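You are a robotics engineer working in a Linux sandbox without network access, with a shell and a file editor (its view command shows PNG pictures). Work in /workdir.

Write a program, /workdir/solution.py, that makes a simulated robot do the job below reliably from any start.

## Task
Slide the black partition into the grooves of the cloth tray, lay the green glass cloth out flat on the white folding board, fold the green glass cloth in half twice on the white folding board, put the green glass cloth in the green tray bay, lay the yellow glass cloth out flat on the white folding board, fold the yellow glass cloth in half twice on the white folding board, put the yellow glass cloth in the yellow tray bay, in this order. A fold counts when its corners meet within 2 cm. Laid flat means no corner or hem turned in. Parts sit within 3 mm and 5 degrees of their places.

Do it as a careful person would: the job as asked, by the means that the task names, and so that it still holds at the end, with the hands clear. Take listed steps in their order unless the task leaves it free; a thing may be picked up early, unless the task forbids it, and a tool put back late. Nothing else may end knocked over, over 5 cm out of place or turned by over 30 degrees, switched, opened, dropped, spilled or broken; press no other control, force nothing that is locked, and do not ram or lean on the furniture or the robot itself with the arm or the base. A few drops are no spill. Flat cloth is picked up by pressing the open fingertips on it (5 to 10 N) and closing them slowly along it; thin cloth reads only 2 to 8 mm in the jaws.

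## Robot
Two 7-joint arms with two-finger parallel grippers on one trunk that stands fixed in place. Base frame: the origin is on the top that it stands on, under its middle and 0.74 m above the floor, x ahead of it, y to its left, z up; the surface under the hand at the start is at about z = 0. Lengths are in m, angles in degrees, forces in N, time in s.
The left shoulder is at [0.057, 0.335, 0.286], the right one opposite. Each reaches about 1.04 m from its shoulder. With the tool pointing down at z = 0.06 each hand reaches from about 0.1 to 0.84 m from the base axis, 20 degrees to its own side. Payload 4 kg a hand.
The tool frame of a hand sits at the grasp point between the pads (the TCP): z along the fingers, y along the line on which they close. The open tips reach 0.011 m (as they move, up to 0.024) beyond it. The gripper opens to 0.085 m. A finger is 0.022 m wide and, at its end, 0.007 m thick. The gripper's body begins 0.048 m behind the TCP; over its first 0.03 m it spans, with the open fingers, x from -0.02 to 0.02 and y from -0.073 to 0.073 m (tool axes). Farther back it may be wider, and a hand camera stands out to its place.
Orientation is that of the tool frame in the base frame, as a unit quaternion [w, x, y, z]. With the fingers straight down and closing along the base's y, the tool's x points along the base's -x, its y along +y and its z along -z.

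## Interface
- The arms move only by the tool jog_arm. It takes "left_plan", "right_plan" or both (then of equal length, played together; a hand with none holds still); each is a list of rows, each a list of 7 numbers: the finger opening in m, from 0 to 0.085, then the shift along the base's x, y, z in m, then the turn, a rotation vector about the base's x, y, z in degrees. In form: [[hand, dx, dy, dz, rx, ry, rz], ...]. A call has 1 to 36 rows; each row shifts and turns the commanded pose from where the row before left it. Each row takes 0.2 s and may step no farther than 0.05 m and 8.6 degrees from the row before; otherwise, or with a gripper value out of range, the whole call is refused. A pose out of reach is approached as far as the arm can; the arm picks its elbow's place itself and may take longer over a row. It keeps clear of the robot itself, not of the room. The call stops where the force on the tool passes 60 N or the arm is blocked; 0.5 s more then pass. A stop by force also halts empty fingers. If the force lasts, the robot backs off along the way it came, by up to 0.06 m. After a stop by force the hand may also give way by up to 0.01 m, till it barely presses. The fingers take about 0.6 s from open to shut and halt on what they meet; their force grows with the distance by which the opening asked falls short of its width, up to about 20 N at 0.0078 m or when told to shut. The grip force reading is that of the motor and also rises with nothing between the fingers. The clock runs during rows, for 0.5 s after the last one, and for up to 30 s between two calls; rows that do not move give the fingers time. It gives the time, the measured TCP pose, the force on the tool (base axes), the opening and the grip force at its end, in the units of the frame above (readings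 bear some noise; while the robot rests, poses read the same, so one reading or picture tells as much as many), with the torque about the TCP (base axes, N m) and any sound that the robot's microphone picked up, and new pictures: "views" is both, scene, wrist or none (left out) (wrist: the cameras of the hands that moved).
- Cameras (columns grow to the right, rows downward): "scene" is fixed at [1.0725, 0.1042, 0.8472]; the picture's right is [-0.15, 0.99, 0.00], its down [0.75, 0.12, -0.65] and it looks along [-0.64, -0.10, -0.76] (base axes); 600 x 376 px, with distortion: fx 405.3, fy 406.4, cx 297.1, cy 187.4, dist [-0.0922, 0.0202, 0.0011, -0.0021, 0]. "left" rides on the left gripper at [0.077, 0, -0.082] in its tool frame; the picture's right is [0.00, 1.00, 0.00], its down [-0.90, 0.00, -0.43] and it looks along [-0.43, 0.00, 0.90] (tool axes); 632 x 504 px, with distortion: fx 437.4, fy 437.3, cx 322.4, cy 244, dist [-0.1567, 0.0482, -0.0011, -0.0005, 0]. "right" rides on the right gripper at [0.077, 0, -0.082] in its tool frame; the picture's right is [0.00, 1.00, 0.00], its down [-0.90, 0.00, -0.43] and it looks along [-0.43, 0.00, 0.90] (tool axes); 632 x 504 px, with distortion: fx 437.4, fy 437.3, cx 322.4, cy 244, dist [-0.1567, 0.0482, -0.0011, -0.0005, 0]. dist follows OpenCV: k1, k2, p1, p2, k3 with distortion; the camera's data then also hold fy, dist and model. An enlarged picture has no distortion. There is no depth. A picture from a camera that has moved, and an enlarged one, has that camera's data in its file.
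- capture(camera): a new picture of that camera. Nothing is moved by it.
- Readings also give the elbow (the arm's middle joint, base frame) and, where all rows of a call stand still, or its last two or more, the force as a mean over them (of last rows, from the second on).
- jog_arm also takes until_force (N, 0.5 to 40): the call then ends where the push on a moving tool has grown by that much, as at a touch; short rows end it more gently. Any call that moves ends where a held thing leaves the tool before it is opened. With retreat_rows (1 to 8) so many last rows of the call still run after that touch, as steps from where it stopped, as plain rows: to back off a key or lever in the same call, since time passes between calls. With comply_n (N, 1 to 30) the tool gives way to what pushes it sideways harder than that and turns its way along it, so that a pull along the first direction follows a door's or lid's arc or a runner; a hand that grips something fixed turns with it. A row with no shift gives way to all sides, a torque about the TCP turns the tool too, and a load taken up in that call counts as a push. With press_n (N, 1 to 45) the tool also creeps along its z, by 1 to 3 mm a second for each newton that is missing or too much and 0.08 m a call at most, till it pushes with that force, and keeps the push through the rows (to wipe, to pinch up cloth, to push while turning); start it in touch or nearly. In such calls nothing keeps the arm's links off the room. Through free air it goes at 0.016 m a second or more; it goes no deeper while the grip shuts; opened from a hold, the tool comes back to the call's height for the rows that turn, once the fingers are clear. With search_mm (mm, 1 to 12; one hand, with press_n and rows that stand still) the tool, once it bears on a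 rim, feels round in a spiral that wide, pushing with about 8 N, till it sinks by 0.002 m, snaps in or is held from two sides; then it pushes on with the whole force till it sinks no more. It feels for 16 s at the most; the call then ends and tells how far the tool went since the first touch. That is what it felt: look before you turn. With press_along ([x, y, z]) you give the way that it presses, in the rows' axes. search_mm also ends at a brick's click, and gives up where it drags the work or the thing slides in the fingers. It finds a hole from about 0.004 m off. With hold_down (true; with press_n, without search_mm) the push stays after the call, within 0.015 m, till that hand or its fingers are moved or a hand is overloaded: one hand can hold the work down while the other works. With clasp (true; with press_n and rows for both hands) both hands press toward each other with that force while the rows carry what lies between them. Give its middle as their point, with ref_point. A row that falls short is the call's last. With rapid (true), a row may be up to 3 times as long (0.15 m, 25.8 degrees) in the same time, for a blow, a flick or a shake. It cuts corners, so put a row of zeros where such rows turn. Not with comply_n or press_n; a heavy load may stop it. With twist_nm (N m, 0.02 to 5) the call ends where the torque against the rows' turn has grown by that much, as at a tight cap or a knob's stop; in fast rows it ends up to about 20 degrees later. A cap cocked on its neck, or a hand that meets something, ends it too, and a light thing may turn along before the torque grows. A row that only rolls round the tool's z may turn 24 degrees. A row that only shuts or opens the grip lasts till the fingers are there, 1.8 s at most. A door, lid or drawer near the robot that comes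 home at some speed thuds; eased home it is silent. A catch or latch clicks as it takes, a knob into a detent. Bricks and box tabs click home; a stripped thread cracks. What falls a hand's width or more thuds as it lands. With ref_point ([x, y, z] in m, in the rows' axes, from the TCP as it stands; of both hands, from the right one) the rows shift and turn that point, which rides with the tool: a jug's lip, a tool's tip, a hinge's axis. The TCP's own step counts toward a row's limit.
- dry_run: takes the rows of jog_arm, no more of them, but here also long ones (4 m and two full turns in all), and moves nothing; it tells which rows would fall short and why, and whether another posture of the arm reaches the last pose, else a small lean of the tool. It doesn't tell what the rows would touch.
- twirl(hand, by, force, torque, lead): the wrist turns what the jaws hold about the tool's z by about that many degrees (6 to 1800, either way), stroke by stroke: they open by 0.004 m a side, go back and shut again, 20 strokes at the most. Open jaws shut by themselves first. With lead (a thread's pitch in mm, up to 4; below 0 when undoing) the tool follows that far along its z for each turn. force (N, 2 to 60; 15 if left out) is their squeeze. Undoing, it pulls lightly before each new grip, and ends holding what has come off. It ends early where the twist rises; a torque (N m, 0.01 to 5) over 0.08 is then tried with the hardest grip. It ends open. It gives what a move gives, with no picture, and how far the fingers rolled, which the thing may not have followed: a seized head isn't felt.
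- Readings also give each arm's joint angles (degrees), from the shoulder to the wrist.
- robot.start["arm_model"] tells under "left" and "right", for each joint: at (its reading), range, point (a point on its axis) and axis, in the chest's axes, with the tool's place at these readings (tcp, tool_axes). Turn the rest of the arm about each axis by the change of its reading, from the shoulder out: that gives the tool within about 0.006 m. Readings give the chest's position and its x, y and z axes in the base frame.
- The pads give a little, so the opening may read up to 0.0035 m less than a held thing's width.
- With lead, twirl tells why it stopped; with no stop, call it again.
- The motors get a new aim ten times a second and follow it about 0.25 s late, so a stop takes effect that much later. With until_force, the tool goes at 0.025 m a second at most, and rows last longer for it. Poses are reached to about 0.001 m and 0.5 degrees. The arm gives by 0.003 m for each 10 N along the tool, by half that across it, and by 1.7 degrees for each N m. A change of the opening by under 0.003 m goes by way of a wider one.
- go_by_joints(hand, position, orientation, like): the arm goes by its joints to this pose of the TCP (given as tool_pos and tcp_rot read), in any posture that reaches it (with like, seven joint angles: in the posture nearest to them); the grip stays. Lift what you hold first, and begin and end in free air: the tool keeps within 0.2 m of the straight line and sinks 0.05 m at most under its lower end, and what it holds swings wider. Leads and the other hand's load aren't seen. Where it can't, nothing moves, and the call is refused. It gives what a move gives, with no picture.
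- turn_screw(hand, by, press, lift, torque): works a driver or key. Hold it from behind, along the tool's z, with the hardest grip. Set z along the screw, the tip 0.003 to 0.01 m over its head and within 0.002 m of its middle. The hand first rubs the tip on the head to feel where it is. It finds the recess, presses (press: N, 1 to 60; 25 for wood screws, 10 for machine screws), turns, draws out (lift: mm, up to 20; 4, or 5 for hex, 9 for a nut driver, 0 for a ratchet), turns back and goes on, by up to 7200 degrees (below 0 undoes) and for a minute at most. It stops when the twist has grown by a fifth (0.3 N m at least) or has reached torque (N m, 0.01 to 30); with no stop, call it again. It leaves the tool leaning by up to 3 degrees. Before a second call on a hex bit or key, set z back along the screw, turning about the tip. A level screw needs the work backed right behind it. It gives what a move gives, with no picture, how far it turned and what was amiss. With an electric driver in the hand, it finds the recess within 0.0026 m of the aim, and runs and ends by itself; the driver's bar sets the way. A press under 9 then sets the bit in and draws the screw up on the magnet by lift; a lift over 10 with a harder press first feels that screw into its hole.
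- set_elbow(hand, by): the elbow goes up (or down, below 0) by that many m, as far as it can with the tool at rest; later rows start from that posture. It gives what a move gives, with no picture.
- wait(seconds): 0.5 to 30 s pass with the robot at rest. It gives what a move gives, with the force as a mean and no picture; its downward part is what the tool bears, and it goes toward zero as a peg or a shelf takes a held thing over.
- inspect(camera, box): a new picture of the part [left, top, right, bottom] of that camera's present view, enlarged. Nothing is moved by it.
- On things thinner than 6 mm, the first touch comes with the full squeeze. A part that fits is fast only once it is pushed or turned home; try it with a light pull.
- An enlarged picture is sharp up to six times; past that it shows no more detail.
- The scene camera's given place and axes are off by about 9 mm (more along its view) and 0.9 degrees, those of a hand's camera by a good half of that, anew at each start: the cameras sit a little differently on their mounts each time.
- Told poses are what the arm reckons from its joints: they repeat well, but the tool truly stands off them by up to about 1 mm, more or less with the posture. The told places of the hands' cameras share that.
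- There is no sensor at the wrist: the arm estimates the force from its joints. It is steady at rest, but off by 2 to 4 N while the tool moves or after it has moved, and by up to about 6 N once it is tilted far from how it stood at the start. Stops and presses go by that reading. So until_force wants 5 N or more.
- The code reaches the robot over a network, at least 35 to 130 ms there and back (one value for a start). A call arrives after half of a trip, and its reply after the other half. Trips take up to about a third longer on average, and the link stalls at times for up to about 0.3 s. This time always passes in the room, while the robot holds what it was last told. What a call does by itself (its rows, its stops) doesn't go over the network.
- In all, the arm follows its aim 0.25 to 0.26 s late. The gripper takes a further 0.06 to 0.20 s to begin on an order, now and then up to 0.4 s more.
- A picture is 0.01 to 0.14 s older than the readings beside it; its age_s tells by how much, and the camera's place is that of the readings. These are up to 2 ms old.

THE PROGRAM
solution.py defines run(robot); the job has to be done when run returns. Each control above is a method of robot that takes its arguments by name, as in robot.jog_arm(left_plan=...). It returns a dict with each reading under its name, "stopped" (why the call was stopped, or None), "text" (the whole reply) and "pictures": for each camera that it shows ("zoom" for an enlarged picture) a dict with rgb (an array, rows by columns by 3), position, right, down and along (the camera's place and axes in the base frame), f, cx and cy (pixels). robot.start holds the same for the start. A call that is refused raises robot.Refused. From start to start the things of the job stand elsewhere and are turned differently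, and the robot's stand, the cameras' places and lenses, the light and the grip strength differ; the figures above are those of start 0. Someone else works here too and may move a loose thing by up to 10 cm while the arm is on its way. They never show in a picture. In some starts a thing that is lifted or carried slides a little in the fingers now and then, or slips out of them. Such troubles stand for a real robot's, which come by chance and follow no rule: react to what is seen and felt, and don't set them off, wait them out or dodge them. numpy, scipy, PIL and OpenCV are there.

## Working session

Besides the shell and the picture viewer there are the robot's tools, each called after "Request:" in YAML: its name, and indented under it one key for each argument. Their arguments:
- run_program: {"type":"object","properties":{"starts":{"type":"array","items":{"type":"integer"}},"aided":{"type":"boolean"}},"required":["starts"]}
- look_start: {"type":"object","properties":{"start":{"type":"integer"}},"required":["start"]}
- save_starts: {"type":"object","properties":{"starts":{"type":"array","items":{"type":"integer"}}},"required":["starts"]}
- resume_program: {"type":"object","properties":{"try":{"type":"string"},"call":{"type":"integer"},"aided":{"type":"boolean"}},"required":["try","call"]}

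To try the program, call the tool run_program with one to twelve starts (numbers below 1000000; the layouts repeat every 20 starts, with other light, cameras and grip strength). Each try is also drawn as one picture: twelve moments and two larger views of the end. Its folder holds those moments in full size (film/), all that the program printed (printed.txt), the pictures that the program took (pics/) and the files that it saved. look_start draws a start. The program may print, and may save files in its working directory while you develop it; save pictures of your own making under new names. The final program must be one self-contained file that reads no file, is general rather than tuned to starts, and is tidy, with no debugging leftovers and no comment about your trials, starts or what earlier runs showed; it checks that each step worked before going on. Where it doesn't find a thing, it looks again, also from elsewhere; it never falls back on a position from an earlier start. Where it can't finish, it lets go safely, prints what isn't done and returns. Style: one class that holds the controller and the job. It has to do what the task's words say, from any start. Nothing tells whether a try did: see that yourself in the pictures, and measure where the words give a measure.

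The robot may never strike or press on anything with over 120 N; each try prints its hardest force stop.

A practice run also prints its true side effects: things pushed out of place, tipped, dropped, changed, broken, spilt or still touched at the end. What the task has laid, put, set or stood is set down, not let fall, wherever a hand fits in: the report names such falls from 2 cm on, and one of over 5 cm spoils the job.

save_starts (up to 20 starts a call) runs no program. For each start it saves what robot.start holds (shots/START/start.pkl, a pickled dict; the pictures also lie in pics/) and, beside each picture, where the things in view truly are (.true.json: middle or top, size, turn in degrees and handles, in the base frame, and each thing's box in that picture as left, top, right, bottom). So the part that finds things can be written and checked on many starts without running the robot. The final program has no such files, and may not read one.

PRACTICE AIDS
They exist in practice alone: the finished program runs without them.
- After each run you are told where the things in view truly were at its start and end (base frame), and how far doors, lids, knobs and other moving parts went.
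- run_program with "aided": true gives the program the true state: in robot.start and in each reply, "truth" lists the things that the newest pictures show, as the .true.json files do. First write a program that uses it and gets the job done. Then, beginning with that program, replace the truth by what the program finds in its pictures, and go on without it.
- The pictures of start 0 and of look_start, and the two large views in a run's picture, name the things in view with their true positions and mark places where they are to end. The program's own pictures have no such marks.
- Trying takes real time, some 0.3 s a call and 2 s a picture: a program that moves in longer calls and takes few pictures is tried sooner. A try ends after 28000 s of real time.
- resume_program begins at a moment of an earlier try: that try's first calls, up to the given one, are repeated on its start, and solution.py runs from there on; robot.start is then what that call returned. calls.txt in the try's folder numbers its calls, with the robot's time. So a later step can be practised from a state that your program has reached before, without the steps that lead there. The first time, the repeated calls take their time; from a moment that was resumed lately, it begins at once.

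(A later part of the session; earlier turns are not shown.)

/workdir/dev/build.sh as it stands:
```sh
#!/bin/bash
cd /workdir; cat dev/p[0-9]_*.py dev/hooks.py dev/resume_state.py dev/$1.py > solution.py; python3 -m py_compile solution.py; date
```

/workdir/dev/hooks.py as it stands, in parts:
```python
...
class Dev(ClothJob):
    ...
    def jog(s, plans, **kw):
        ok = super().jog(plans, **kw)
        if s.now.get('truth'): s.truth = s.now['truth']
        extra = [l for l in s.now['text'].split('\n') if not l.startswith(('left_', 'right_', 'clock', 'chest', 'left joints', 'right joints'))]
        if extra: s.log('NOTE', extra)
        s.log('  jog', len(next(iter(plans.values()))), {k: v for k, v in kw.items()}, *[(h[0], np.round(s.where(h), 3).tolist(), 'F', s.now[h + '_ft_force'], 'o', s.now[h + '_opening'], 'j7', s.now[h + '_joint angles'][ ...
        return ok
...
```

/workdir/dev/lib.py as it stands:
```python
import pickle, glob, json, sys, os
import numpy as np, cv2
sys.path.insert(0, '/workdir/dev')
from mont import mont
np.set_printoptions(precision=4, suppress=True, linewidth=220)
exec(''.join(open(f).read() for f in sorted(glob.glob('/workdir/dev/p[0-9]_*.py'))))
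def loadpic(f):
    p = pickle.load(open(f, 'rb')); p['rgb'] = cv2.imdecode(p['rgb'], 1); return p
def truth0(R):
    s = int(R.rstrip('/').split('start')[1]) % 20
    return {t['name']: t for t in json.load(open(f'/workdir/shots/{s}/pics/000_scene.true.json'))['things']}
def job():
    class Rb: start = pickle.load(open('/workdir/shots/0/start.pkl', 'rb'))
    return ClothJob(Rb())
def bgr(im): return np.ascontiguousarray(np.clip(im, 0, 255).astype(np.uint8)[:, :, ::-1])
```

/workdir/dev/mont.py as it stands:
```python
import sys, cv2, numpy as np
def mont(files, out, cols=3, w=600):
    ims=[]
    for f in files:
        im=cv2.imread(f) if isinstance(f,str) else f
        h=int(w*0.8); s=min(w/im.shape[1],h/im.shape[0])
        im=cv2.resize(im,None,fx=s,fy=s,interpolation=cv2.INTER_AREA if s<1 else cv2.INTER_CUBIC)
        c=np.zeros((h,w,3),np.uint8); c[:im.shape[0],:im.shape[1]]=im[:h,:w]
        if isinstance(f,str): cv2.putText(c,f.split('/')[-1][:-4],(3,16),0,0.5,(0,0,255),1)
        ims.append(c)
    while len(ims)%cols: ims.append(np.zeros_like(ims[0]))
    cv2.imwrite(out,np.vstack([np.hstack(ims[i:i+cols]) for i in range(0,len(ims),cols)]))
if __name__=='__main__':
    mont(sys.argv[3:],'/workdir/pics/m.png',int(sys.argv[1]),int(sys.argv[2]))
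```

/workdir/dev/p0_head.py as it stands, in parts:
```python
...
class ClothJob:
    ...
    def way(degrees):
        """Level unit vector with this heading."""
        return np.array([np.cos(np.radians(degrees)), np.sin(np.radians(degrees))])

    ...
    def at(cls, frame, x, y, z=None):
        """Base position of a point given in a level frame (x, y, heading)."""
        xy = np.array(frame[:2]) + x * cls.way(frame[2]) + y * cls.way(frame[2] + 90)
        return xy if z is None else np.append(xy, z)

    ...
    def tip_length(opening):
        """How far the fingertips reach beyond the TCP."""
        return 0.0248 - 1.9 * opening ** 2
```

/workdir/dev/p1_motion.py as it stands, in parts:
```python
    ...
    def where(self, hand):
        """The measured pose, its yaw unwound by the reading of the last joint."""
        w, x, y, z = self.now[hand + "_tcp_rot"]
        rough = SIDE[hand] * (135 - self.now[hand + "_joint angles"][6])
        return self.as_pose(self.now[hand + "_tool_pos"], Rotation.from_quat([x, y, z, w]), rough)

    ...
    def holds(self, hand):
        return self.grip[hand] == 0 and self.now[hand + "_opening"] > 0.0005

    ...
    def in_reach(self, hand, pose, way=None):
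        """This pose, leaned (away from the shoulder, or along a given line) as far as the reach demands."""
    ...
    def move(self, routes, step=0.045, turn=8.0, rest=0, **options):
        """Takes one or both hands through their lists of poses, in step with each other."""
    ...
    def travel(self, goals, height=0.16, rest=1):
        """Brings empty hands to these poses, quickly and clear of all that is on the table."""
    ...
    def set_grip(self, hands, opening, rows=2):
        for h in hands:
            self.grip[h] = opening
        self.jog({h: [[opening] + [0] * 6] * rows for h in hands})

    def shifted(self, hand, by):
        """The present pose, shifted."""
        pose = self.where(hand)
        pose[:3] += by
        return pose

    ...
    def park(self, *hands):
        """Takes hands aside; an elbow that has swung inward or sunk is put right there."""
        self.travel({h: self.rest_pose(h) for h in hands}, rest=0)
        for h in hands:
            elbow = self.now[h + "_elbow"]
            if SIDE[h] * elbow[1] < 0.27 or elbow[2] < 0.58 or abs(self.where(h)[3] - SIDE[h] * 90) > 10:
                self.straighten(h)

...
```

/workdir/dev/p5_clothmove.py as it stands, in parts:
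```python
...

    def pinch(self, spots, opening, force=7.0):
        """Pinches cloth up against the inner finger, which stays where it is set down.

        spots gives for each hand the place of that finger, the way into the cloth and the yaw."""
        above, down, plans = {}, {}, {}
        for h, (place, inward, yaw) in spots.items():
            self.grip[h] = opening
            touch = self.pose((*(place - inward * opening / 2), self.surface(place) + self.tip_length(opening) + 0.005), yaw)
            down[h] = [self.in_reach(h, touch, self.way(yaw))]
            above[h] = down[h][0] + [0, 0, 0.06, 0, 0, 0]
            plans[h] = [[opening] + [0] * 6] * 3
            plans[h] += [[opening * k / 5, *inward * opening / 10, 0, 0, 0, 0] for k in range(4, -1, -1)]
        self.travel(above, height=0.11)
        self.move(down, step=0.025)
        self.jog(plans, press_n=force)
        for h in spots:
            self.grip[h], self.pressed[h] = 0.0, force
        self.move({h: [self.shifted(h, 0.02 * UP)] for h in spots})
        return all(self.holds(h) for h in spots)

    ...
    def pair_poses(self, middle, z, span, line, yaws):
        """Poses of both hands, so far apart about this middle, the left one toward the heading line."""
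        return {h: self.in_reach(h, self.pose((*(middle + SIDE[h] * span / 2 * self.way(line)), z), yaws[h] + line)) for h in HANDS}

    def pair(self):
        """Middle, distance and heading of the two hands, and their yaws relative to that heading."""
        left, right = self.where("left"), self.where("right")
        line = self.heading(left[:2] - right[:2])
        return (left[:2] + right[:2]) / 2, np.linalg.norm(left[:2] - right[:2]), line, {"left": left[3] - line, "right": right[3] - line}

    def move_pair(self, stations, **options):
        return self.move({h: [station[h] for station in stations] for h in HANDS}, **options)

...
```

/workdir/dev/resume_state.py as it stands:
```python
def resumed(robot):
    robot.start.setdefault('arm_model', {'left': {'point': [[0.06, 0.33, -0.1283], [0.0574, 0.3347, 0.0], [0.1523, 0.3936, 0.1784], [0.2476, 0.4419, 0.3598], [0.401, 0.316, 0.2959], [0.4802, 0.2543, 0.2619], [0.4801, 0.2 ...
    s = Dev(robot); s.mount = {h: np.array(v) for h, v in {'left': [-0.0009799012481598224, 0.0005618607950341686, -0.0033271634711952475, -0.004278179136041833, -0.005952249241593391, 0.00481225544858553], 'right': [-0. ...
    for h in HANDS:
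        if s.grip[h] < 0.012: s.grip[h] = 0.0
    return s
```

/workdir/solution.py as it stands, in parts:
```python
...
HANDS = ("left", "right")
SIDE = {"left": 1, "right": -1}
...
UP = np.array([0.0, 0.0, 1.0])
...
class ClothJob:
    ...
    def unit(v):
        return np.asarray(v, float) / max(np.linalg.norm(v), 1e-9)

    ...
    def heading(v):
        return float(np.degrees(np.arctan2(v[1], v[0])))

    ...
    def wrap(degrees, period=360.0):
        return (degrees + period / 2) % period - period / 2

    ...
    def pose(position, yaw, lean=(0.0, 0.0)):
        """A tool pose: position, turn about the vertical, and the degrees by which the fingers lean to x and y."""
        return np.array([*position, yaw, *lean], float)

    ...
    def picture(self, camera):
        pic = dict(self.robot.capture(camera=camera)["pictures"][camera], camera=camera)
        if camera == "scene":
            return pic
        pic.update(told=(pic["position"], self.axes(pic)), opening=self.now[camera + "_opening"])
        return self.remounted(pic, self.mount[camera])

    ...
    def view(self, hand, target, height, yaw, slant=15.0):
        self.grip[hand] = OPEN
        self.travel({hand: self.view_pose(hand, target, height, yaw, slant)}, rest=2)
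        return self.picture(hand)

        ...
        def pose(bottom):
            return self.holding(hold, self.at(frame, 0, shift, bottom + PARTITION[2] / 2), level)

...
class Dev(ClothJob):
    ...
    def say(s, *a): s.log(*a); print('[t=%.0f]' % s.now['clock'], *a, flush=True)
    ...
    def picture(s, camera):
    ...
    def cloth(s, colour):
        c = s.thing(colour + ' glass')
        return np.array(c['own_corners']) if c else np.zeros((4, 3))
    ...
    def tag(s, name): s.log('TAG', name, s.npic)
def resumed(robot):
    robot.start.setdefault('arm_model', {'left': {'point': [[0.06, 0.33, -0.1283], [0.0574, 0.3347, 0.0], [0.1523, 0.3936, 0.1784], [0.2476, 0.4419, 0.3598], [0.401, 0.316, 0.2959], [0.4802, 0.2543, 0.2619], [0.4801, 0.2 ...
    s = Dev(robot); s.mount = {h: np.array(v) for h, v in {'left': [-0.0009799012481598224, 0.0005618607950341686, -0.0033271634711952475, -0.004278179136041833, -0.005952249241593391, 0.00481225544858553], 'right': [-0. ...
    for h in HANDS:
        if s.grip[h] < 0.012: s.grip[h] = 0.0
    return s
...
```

View /workdir/pics/m.png

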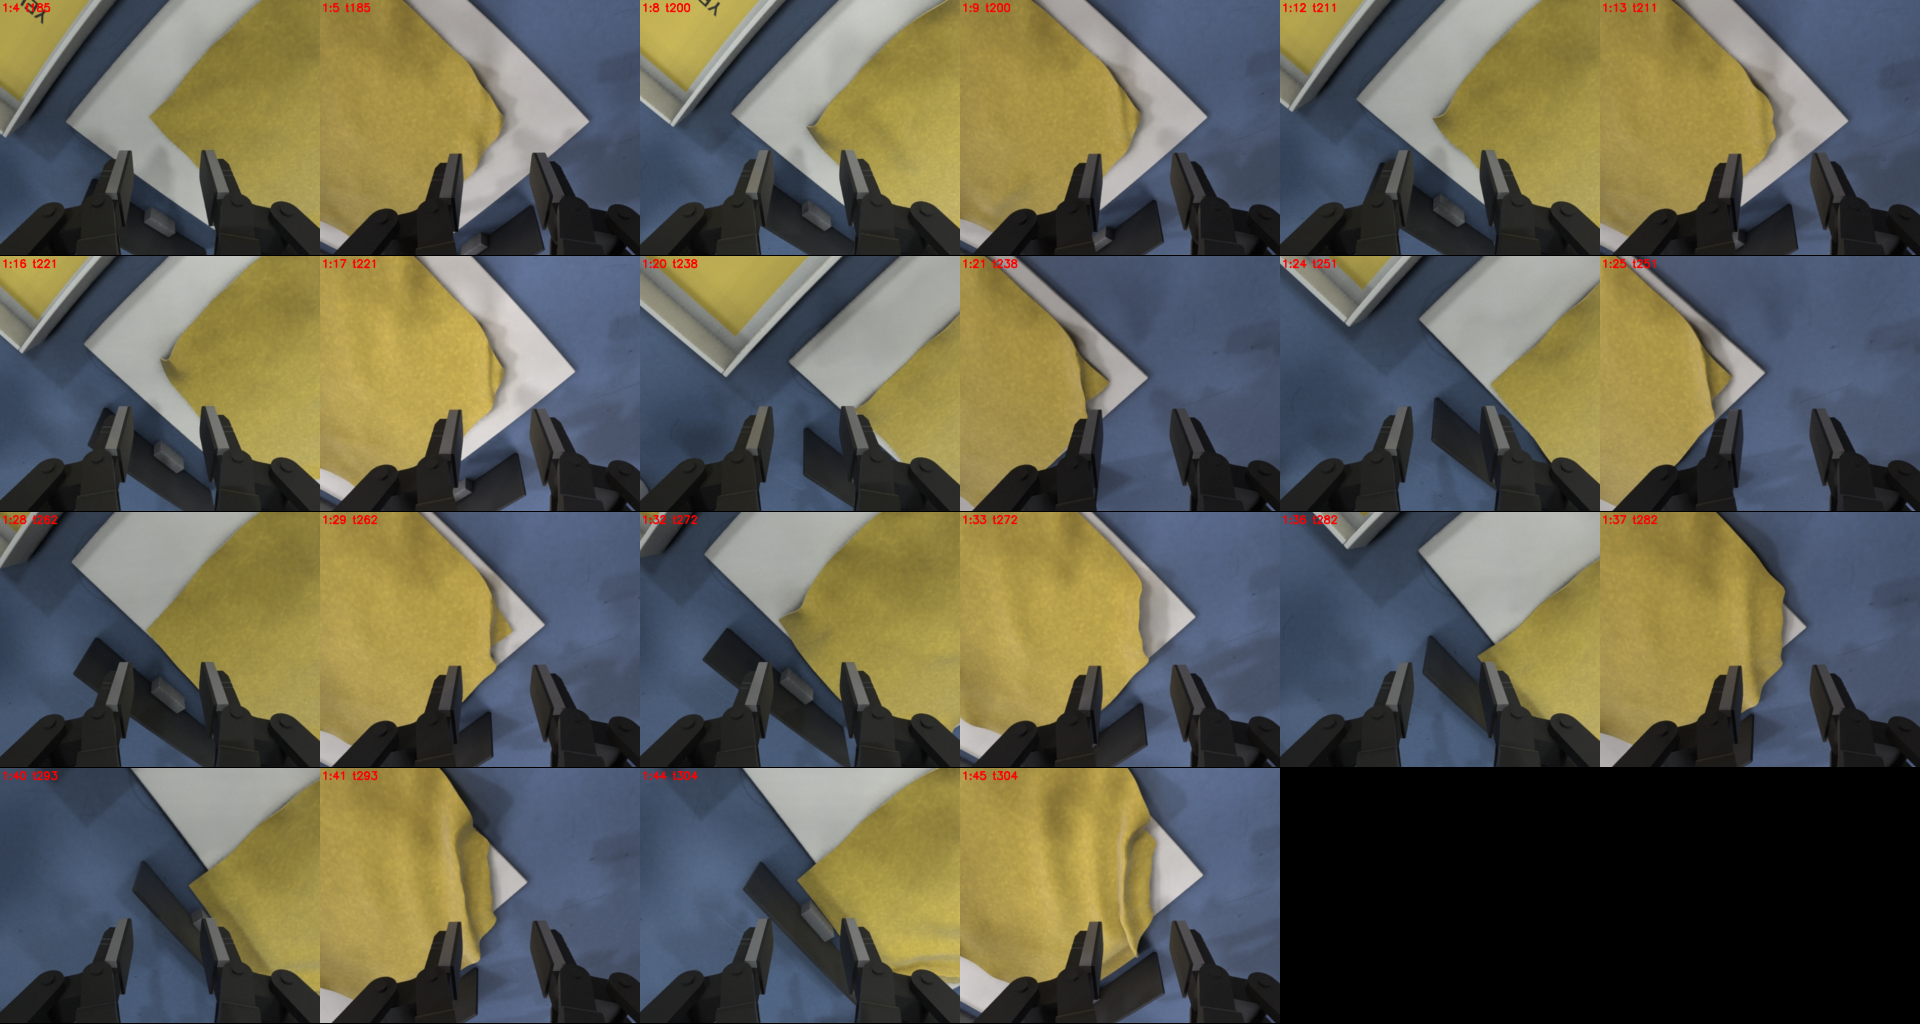

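```bash
cd /workdir/dev; python3 - <<'EOF'
s = open('p5_clothmove.py').read()
s = s.replace('''for k in range(4, -1, -1)]
''', '''for k in range(4, -1, -1)] + [[0] * 7] * 2
''')
open('p5_clothmove.py', 'w').write(s)
s = open('p1_motion.py').read()
s = s.replace('> 0.0005', '> 0.001')
open('p1_motion.py', 'w').write(s)
EOF
cat > e11.py <<'EOF'
def run(robot):
    s = resumed(robot); colour = 'yellow'
    def T(): s.picture('scene'); return s.cloth(colour)
    c = T(); idx = {'left': (2, 1), 'right': (3, 0)}
    spots, goal = {}, {}
    for h, (k, j) in idx.items():
        ex, ey = s.unit(c[j][:2] - c[k][:2]), s.unit(c[5 - k][:2] - c[k][:2])
        a, b, inn = {'d': (0.026, 0.026, s.unit(ex + ey)), 'y': (0.018, 0.036, ey), 'x': (0.036, 0.018, ex), 'X': (0.036, 0.045, ex)}[V[h]]
        spots[h] = [c[k][:2] + a * ex + b * ey, inn, SIDE[h] * 225 + s.wrap(s.heading(inn) - 90 - SIDE[h] * 225, 180)]
        goal[h] = c[j][:2] - a * ex + b * s.unit(c[1 - j][:2] - c[j][:2])
    todo = dict(spots)
    for n in range(3):
        s.pinch(todo, 0.046 + 0.006 * n); s.say('pinch', [s.now[h + '_opening'] for h in HANDS])
        todo = {h: [v[0] + v[1] * 0.006, v[1], v[2]] for h, v in todo.items() if not s.holds(h)}
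        if not todo: break
    start = {h: s.where(h) for h in HANDS}
    route = {h: [s.in_reach(h, s.pose((*(start[h][:2] + (goal[h] - start[h][:2]) * u), z + 0.03), start[h][3] + TURN * SIDE[h] * u)) for u, z in ((0.12, 0.05), (0.3, 0.09), (0.5, 0.105), (0.7, 0.085), (0.88, 0.045), (1, 0.02), (1, 0.007))] for h in HANDS}
    s.move(route, step=0.025, rest=1)
    for h in HANDS: s.picture(h); s.tag('rel')
    s.say('held', [np.round((T()[k] - c[j]) * 1000).tolist() for k, j in idx.values()], s.where('right'))
    s.set_grip(HANDS, 0.035, 3)
    s.move({h: [s.shifted(h, 0.06 * UP)] for h in HANDS}, rest=1)
    for h in HANDS: s.picture(h); s.tag('rel')
    d = T(); s.tag('rel'); s.say(V, 'miss', [np.round((d[k] - d[j]) * 1000).tolist() for k, j in idx.values()], 'lower moved', [np.round((d[j] - c[j]) * 1000).tolist() for k, j in idx.values()])
    s.park('right'); s.view('left', s.board[:2], 0.5, 5, 20); s.tag('rel')
EOF
cat > v.sh <<'EOF'
#!/bin/bash
cd /workdir; dev/build.sh $1 > /dev/null; echo "$2" >> solution.py
EOF
chmod +x v.sh; ./v.sh e11 "V={'left':'d','right':'d'}; TURN=0"
```

```text
(no output)
```

Request:
resume_program:
  try: "013_start1"
  call: 110
  aided: true

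```text
start 1: the program ran to its end; ended at 204 s after 22 calls; force stops 0; side effects: none; picture: runs/015_start1/film.png
truly, at the start (base frame, m): partition middle [0.32, 0.13, 0.03], turned 90.0 degrees; green glass cloth middle [0.609, -0.178, 0.016], its own corners [[0.603, -0.2, 0.001], [0.715, -0.158, 0.001], [0.601, -0.176, 0.003], [0.593, -0.166, 0.003]], 36% lying open; white folding board top [0.535, 0.105, 0.005], turned 90.0 degrees; green tray bay top [0.614, 0.415, 0.004], turned 90.0 degrees; yellow glass cloth middle [0.338, -0.277, 0.014], its own corners [[0.258, -0.239, 0.003], [0.375, -0.214, 0.001], [0.255, -0.307, 0.001], [0.252, -0.222, 0.001]], 30% lying open; yellow tray bay top [0.426, 0.415, 0.004], turned 90.0 degrees; cloth tray middle [0.52, 0.415, 0.018], turned 90.0 degrees
truly, at the end (base frame, m): partition middle [0.32, 0.13, 0.03], turned 90.0 degrees; green glass cloth middle [0.609, -0.178, 0.016], its own corners [[0.603, -0.2, 0.001], [0.715, -0.158, 0.001], [0.601, -0.176, 0.003], [0.593, -0.166, 0.003]], 36% lying open; white folding board top [0.535, 0.105, 0.005], turned 90.0 degrees; green tray bay top [0.614, 0.415, 0.004], turned 90.0 degrees; yellow glass cloth middle [0.636, 0.081, 0.01], its own corners [[0.738, -0.033, 0.003], [0.671, 0.226, 0.009], [0.675, 0.2, 0.011], [0.658, -0.031, 0.009]], 48% lying open; yellow tray bay top [0.426, 0.415, 0.004], turned 90.0 degrees
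[t=181] pinch [0.0, 0.0035]
[t=188] pinch [0.0016, 0.0035]
[t=191] held [[-28.0, -27.0, 5.0], [-25.0, 27.0, 9.0]] [   0.6646   -0.0202    0.0385 -227.1341    0.2692   -0.2424]
[t=195] {'left': 'd', 'right': 'd'} miss [[4.0, -26.0, 2.0], [-80.0, 2.0, 6.0]] lower moved [[-21.0, -2.0, 1.0], [48.0, 15.0, -3.0]]
```

```bash
cd /workdir/dev; python3 tags.py 3 600 rel 015_start1
```

```text
(no output)
```

View /workdir/pics/m.png

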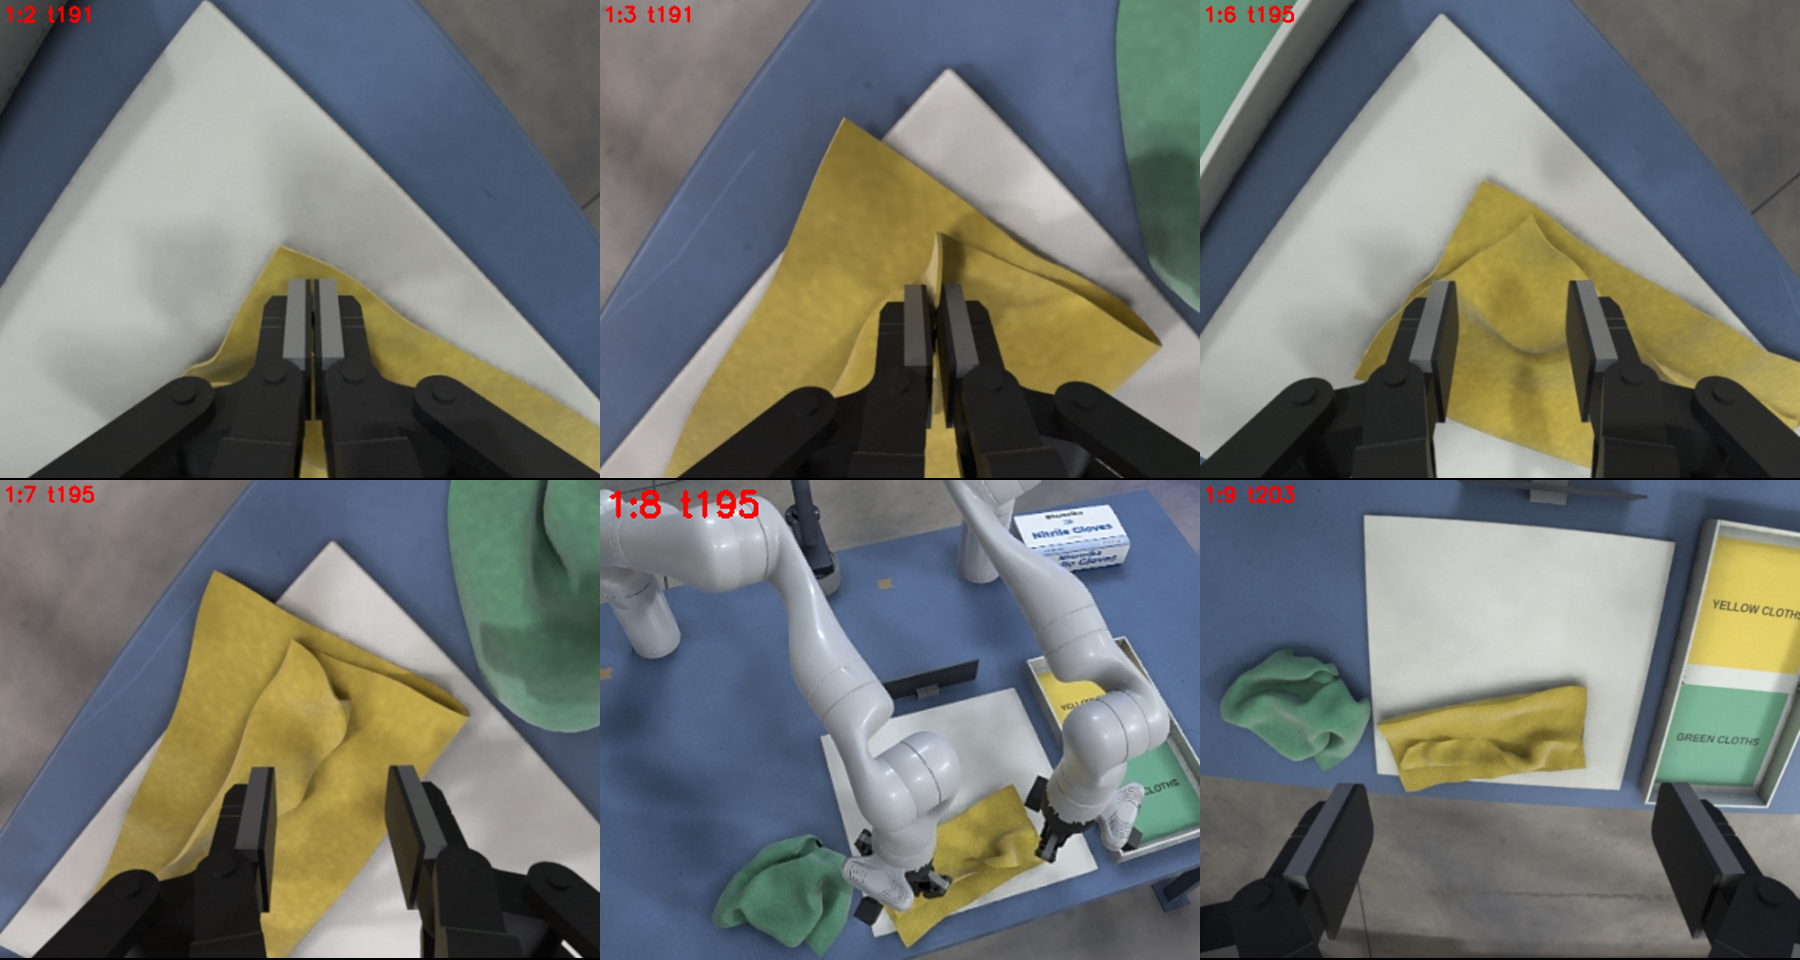

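```bash
cd /workdir/dev; python3 - <<'EOF'
s = open('p5_clothmove.py').read()
s = s.replace('def pinch(self, spots, opening, force=7.0):', 'def pinch(self, spots, opening, force=7.0, even=False):')
s = s.replace('''            self.grip[h] = opening
            touch =''', '''            self.grip[h], inward = opening, inward * (not even)
            touch =''')
open('p5_clothmove.py', 'w').write(s)
EOF
cat > e12.py <<'EOF'
def run(robot):
    s = resumed(robot); colour = 'yellow'
    def T(tag=True):
        s.picture('scene')
        if tag: s.tag('rel')
        return s.cloth(colour)
    def gaps(c, pairs): return [np.round((c[a] - c[b]) * 1000).astype(int).tolist() for a, b in pairs]
    c = T(False); X, Y = np.array([1., 0]), np.array([0, 1.])
    ml, mr = (c[1] + c[2])[:2] / 2, (c[0] + c[3])[:2] / 2; u = s.unit(ml - mr); hd = s.heading(u)
    s.pinch({'left': (ml - 0.018 * u, X, hd), 'right': (mr + 0.018 * u, X, hd - 180)}, W1, even=True); s.say('pinch', [s.now[h + '_opening'] for h in HANDS])
    for h in HANDS: s.picture(h); s.tag('rel')
    mid, span, line, yaws = s.pair(); top = 0.03 + 0.135 - W1 / 2
    P = lambda x, z: s.pair_poses(s.at(s.board, x, 0), z, span, 90, yaws)
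    s.move_pair([s.pair_poses(mid, top - 0.03, span, line, yaws), P(0.10, top + 0.02)], step=0.03, rest=2); T()
    s.move_pair([P(0.04, top - 0.02), P(-0.02, top - 0.06), P(-0.07, 0.045), P(-0.085, 0.035)], step=0.025); T()
    s.set_grip(HANDS, 0.03); s.move({h: [s.shifted(h, 0.07 * UP)] for h in HANDS})
    s.park('right'); s.view('left', s.board[:2], 0.4, 5, 15); s.tag('rel')
    c = T(False); s.say('fold1', gaps(c, ((2, 1), (3, 0))), c)
    ml, mr = (c[1] + c[2])[:2] / 2, (c[0] + c[3])[:2] / 2; u = s.unit(ml - mr); n = s.way(s.heading(u) + 90)
    place = (ml + mr) / 2 + n * 0.06; yaw = s.heading(u) + 90
    s.pinch({'left': (place, u, yaw)}, W2, even=True); s.say('pinch', s.now['left_opening']); s.picture('left'); s.tag('rel')
    top = 0.03 + 0.135 - W2 / 2
    P = lambda y, z: s.pose(s.at(s.board, 0, y, z), 180)
    s.move({'left': [s.pose((*place, top - 0.03), yaw), P(-0.10, top + 0.025)]}, step=0.03, rest=2); T()
    s.move({'left': [P(-0.04, top - 0.02), P(0.02, top - 0.06), P(0.07, 0.05), P(0.085, 0.04)]}, step=0.025); T()
    s.set_grip(['left'], 0.035); s.move({'left': [s.shifted('left', 0.07 * UP)]})
    s.view('left', s.board[:2], 0.3, 175, 15); s.tag('rel')
    c = T(False); s.say('fold2', gaps(c, ((0, 1), (2, 1), (3, 1))), c)
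EOF
./v.sh e12 "W1=0.05; W2=0.055"
```

```text
(no output)
```

Request:
resume_program:
  try: "013_start1"
  call: 110
  aided: true

```text
start 1: the program ran to its end; ended at 223 s after 31 calls; force stops 0; side effects: none; picture: runs/016_start1/film.png
truly, at the start (base frame, m): partition middle [0.32, 0.13, 0.03], turned 90.0 degrees; green glass cloth middle [0.609, -0.178, 0.016], its own corners [[0.603, -0.2, 0.001], [0.715, -0.158, 0.001], [0.601, -0.176, 0.003], [0.593, -0.166, 0.003]], 36% lying open; white folding board top [0.535, 0.105, 0.005], turned 90.0 degrees; green tray bay top [0.614, 0.415, 0.004], turned 90.0 degrees; yellow glass cloth middle [0.338, -0.277, 0.014], its own corners [[0.258, -0.239, 0.003], [0.375, -0.214, 0.001], [0.255, -0.307, 0.001], [0.252, -0.222, 0.001]], 30% lying open; yellow tray bay top [0.426, 0.415, 0.004], turned 90.0 degrees; cloth tray middle [0.52, 0.415, 0.018], turned 90.0 degrees
truly, at the end (base frame, m): partition middle [0.32, 0.13, 0.03], turned 90.0 degrees; green glass cloth middle [0.609, -0.178, 0.016], its own corners [[0.603, -0.2, 0.001], [0.715, -0.158, 0.001], [0.601, -0.176, 0.003], [0.593, -0.166, 0.003]], 36% lying open; white folding board top [0.535, 0.105, 0.005], turned 90.0 degrees; green tray bay top [0.614, 0.415, 0.004], turned 90.0 degrees; yellow glass cloth middle [0.54, 0.142, 0.016], its own corners [[0.611, 0.064, 0.006], [0.629, 0.111, 0.006], [0.554, 0.057, 0.006], [0.592, 0.087, 0.007]], 29% lying open; yellow tray bay top [0.426, 0.415, 0.004], turned 90.0 degrees; cloth tray middle [0.52, 0.415, 0.018], turned 90.0 degrees
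[t=185] pinch [0.0024, 0.0027]
[t=199] fold1 [[-82, 29, -2], [-9, 36, 3]] [[ 0.574 -0.034  0.007]
 [ 0.57   0.239  0.008]
 [ 0.488  0.268  0.006]
 [ 0.565  0.002  0.01 ]]
[t=213] pinch 0.0041
[t=223] fold2 [[-18, -47, 0], [-75, -54, 0], [-37, -24, 1]] [[0.611 0.064 0.006]
 [0.629 0.111 0.006]
 [0.554 0.057 0.006]
 [0.592 0.087 0.007]]
```

```bash
cd /workdir/dev; python3 tags.py 5 400 rel 016_start1; grep -n "NOTE" ../runs/016_start1/log.txt | cut -c1-230 | head
```

```text
(no output)
```

View /workdir/pics/m.png

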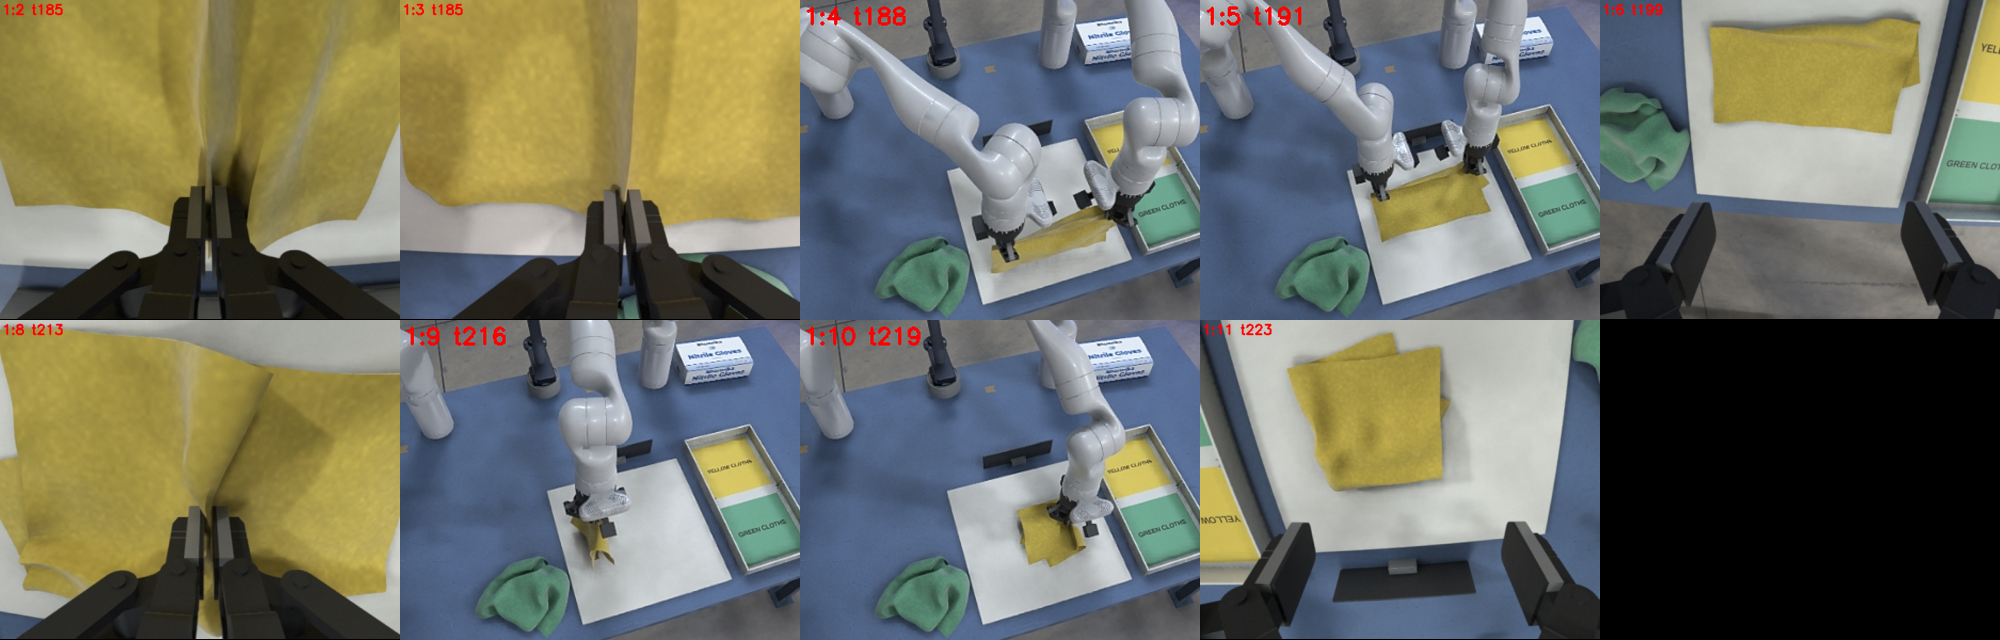

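```bash
cd /workdir/dev; cat > t.py <<'EOF'
from lib import *
R = '/workdir/runs/016_start1/'; ims = []
for n, box in ((2, None), (4, (200, 170, 420, 320)), (5, (200, 150, 420, 300)), (6, (120, 0, 560, 260))):
    p = loadpic(R + 'p%03d.pkl' % n); im = bgr(p['rgb'])
    ims.append(im if box is None else im[box[1]:box[3], box[0]:box[2]])
    print(n, [t['own_corners'] for t in p['truth'] if t['name'].startswith('yellow gl')], p['poses']['left'][:3], p['poses']['right'][:3])
mont(ims, '/workdir/pics/m.png', 2, 700)
EOF
python3 t.py; sed -n '2,6p' ../runs/016_start1/log.txt | cut -c1-330
```

```text
2 [[[0.672, -0.047, 0.006], [0.673, 0.229, 0.008], [0.466, 0.243, 0.006], [0.447, -0.026, 0.006]]] [0.5564 0.2127 0.049 ] [ 0.556  -0.0214  0.0497]
4 [[[0.651, -0.039, 0.017], [0.655, 0.238, 0.019], [0.641, 0.258, 0.068], [0.639, -0.006, 0.022]]] [0.6361 0.2224 0.16  ] [ 0.6353 -0.0109  0.1593]
5 [[[0.572, -0.038, 0.006], [0.57, 0.239, 0.008], [0.498, 0.266, 0.006], [0.565, -0.002, 0.009]]] [0.4502 0.2214 0.0355] [ 0.4504 -0.0125  0.0353]
6 [[[0.574, -0.034, 0.007], [0.57, 0.239, 0.008], [0.488, 0.268, 0.006], [0.565, 0.002, 0.01]]] [0.5061 0.1029 0.3183] [ 0.3593 -0.4187  0.26  ]
[4 t=174.4]   jog 9 {'rapid': True} ('l', [0.558, 0.213, 0.09, 89.919, 0.243, -0.081], 'F', [1.8, 0.5, -0.2], 'o', 0.0505, 'j7', 68.8, 'el', [0.34, 0.31, 0.6]) ('r', [0.556, -0.02, 0.09, -90.081, -0.0, -0.162], 'F', [0.7, -0.3, 0.5], 'o', 0.05, 'j7', 38.0, 'el', [0.39, -0.24, 0.54])
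[8 t=175.8]   jog 3 {} ('l', [0.557, 0.213, 0.03, 89.514, 0.081, -0.081], 'F', [-0.8, 1.1, 0.1], 'o', 0.0505, 'j7', 67.9, 'el', [0.36, 0.3, 0.57]) ('r', [0.556, -0.02, 0.03, -90.081, -0.0, -0.162], 'F', [-0.2, -0.5, 0.6], 'o', 0.05, 'j7', 36.4, 'el', [0.4, -0.24, 0.51])
[49 t=184.5]   jog 10 {'press_n': 7.0} ('l', [0.558, 0.212, 0.032, 89.352, 0.323, -0.164], 'F', [1.9, -1.1, 7.0], 'o', 0.0024, 'j7', 68.0, 'el', [0.36, 0.3, 0.57]) ('r', [0.556, -0.019, 0.03, -90.324, -0.161, 0.325], 'F', [-0.6, -0.7, 6.3], 'o', 0.0027, 'j7', 36.6, 'el', [0.4, -0.24, 0.51])
[55 t=185.3]   jog 1 {} ('l', [0.556, 0.213, 0.049, 89.352, -0.001, -0.162], 'F', [1.1, -0.3, 0.2], 'o', 0.0024, 'j7', 68.3, 'el', [0.36, 0.3, 0.58]) ('r', [0.556, -0.021, 0.05, -90.405, -0.161, 0.325], 'F', [-0.1, -0.8, 1.0], 'o', 0.0027, 'j7', 37.2, 'el', [0.4, -0.24, 0.52])
[55 t=185.3] pinch [0.0024, 0.0027]
```

View /workdir/pics/m.png

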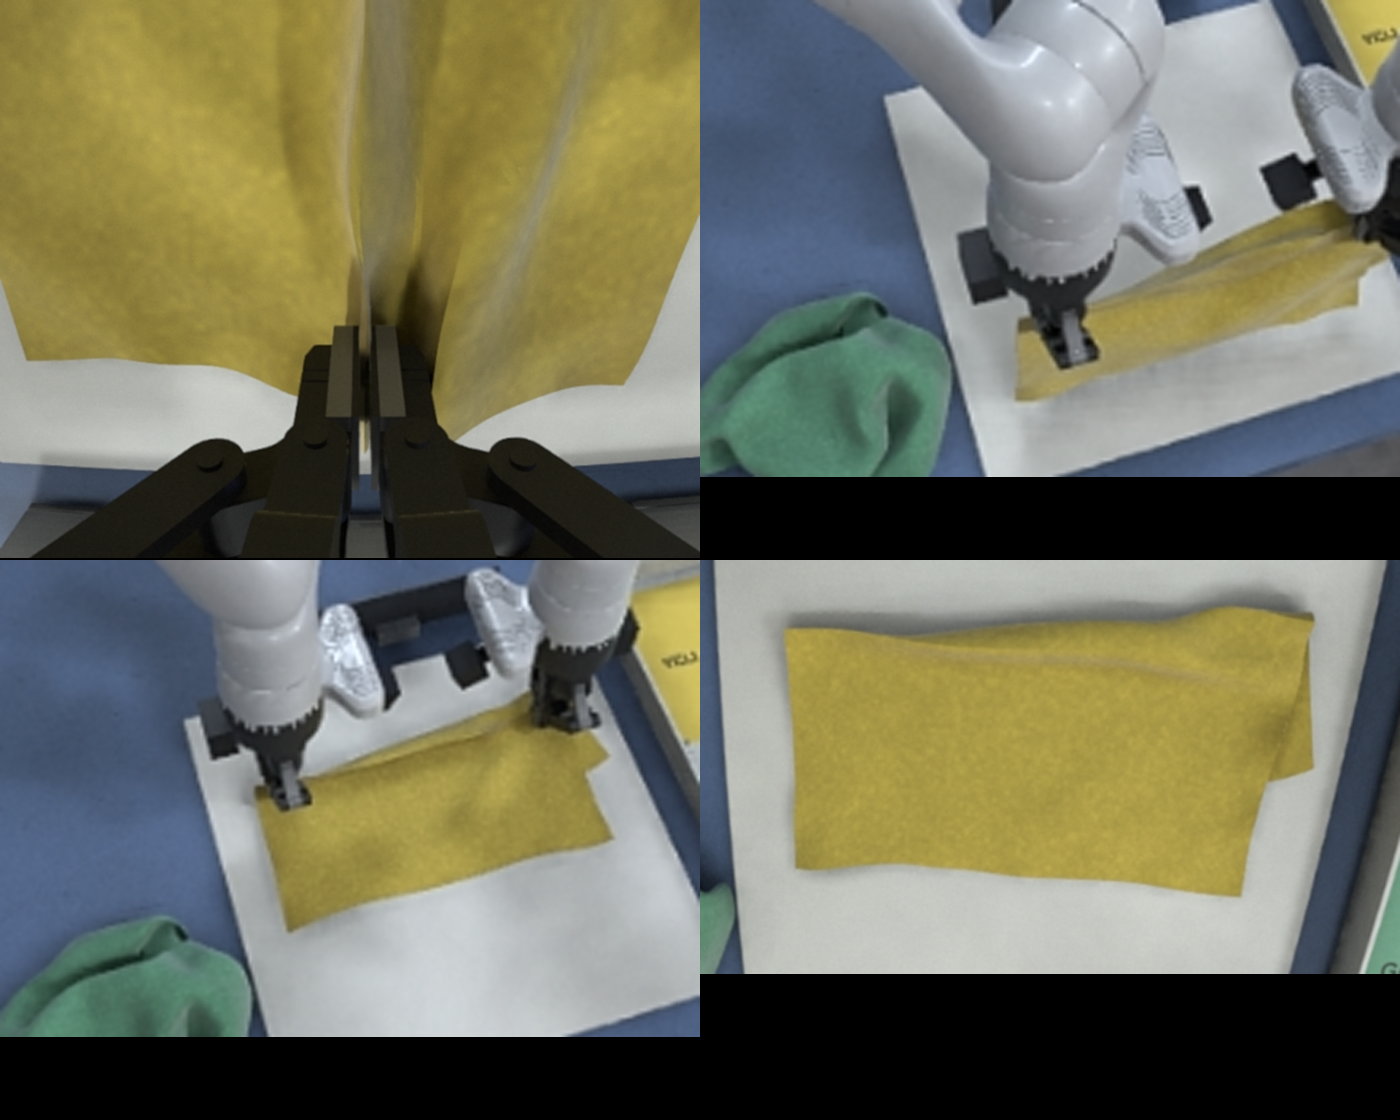

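```bash
cd /workdir/dev; cat > e13.py <<'EOF'
def run(robot):
    s = resumed(robot); colour = 'yellow'
    def T(): s.picture('scene'); return s.cloth(colour)
    c = T(); s.grip = {h: 0.05 for h in HANDS}
    for n, (w, force, rows, wig) in enumerate(TR):
        c0 = c; ml, mr = (c[1] + c[2])[:2] / 2, (c[0] + c[3])[:2] / 2; u = s.unit(ml - mr); hd = s.heading(u); ex = s.way(hd - 90)
        off = ex * (0, 0.04, -0.04, 0.02, -0.02, 0.06, -0.06)[n]
        down = {'left': s.pose((*(ml - 0.018 * u + off), 0.008 + s.tip_length(w)), hd), 'right': s.pose((*(mr + 0.018 * u + off), 0.008 + s.tip_length(w)), hd - 180)}
        s.grip = {h: w for h in HANDS}
        s.travel({h: p + [0, 0, 0.04, 0, 0, 0] for h, p in down.items()}, height=0.07); s.move({h: [p] for h, p in down.items()}, step=0.02)
        t = s.now['clock']
        s.jog({h: [[w] + [0] * 6] * 2 + [[w * k / rows, 0, wig * (-1) ** k, 0, 0, 0, 0] for k in range(rows - 1, -1, -1)] + [[0] * 7] for h in HANDS}, press_n=force)
        t = s.now['clock'] - t; c = T(); o = [s.now[h + '_opening'] for h in HANDS]
        for h in HANDS: s.picture(h); s.tag('rel'); s.pressed[h] = force
        d1 = np.round((c - c0)[:, :2] @ ex * 1000).astype(int)
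        s.jog({h: [[w * k / 5, 0, 0.001 * (-1) ** k, 0, 0, 0, 0] for k in range(1, 6)] + [[w + 0.01, 0, 0.001, 0, 0, 0, 0]] for h in HANDS}, press_n=5)
        s.grip = {h: w + 0.01 for h in HANDS}; s.pressed = {h: 5 for h in HANDS}
        s.move({h: [s.shifted(h, 0.04 * UP)] for h in HANDS}); c = T()
        d2 = np.round((c - c0)[:, :2] @ ex * 1000).astype(int)
        s.say((w, force, rows, wig), 'dt %.1f' % t, o, 'L', d1[[2, 1]], 'R', d1[[3, 0]], 'back', d2[[2, 1, 3, 0]])
    s.park('right'); s.view('left', s.board[:2], 0.5, 5, 20); s.tag('rel')
EOF
./v.sh e13 "TR=[(0.05,7,5,0.001),(0.05,4,5,0.001),(0.05,7,1,0),(0.04,7,4,0.001),(0.06,7,6,0.001),(0.05,10,5,0.001),(0.05,7,5,0)]"
```

```text
(no output)
```

Request:
resume_program:
  try: "013_start1"
  call: 110
  aided: true

```text
start 1: the program ran to its end; ended at 287 s after 67 calls; force stops 0; side effects: none; picture: runs/017_start1/film.png
truly, at the start (base frame, m): partition middle [0.32, 0.13, 0.03], turned 90.0 degrees; green glass cloth middle [0.609, -0.178, 0.016], its own corners [[0.603, -0.2, 0.001], [0.715, -0.158, 0.001], [0.601, -0.176, 0.003], [0.593, -0.166, 0.003]], 36% lying open; white folding board top [0.535, 0.105, 0.005], turned 90.0 degrees; green tray bay top [0.614, 0.415, 0.004], turned 90.0 degrees; yellow glass cloth middle [0.338, -0.277, 0.014], its own corners [[0.258, -0.239, 0.003], [0.375, -0.214, 0.001], [0.255, -0.307, 0.001], [0.252, -0.222, 0.001]], 30% lying open; yellow tray bay top [0.426, 0.415, 0.004], turned 90.0 degrees; cloth tray middle [0.52, 0.415, 0.018], turned 90.0 degrees
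truly, at the end (base frame, m): partition middle [0.32, 0.13, 0.03], turned 90.0 degrees; green glass cloth middle [0.609, -0.178, 0.016], its own corners [[0.603, -0.2, 0.001], [0.715, -0.158, 0.001], [0.601, -0.176, 0.003], [0.593, -0.166, 0.003]], 36% lying open; white folding board top [0.535, 0.105, 0.005], turned 90.0 degrees; green tray bay top [0.614, 0.415, 0.004], turned 90.0 degrees; yellow glass cloth middle [0.554, 0.099, 0.009], its own corners [[0.669, -0.052, 0.006], [0.683, 0.224, 0.009], [0.445, 0.242, 0.009], [0.44, -0.025, 0.006]], 87% lying open; yellow tray bay top [0.426, 0.415, 0.004], turned 90.0 degrees
[t=189] (0.05, 7, 5, 0.001) dt 8.1 [0.0024, 0.0027] L [ 41 -17] R [ 21 -17] back [2 3 3 3]
[t=204] (0.05, 4, 5, 0.001) dt 8.0 [0.0027, 0.0027] L [ 23 -19] R [ 19 -23] back [ 21   3  19 -11]
[t=218] (0.05, 7, 1, 0) dt 6.2 [0.0049, 0.0032] L [ 27 -18] R [21 -2] back [  0 -16   2  -1]
[t=233] (0.04, 7, 4, 0.001) dt 7.7 [0.0043, 0.0024] L [  5 -13] R [  7 -27] back [  5   9   7 -23]
[t=250] (0.06, 7, 6, 0.001) dt 8.7 [0.0041, 0.0043] L [ 32 -19] R [ 28 -22] back [ 9  2 -3  7]
[t=266] (0.05, 10, 5, 0.001) dt 8.0 [0.0024, 0.0032] L [  0 -19] R [  0 -16] back [  0 -10   0   4]
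[t=281] (0.05, 7, 5, 0) dt 8.8 [0.0041, 0.0041] L [8 0] R [11  0] back [-15   0 -10   0]
```

```bash
cd /workdir/dev; python3 tags.py 5 380 rel 017_start1; grep -n "NOTE" ../runs/017_start1/log.txt | cut -c1-230 | head
```

```text
(no output)
```

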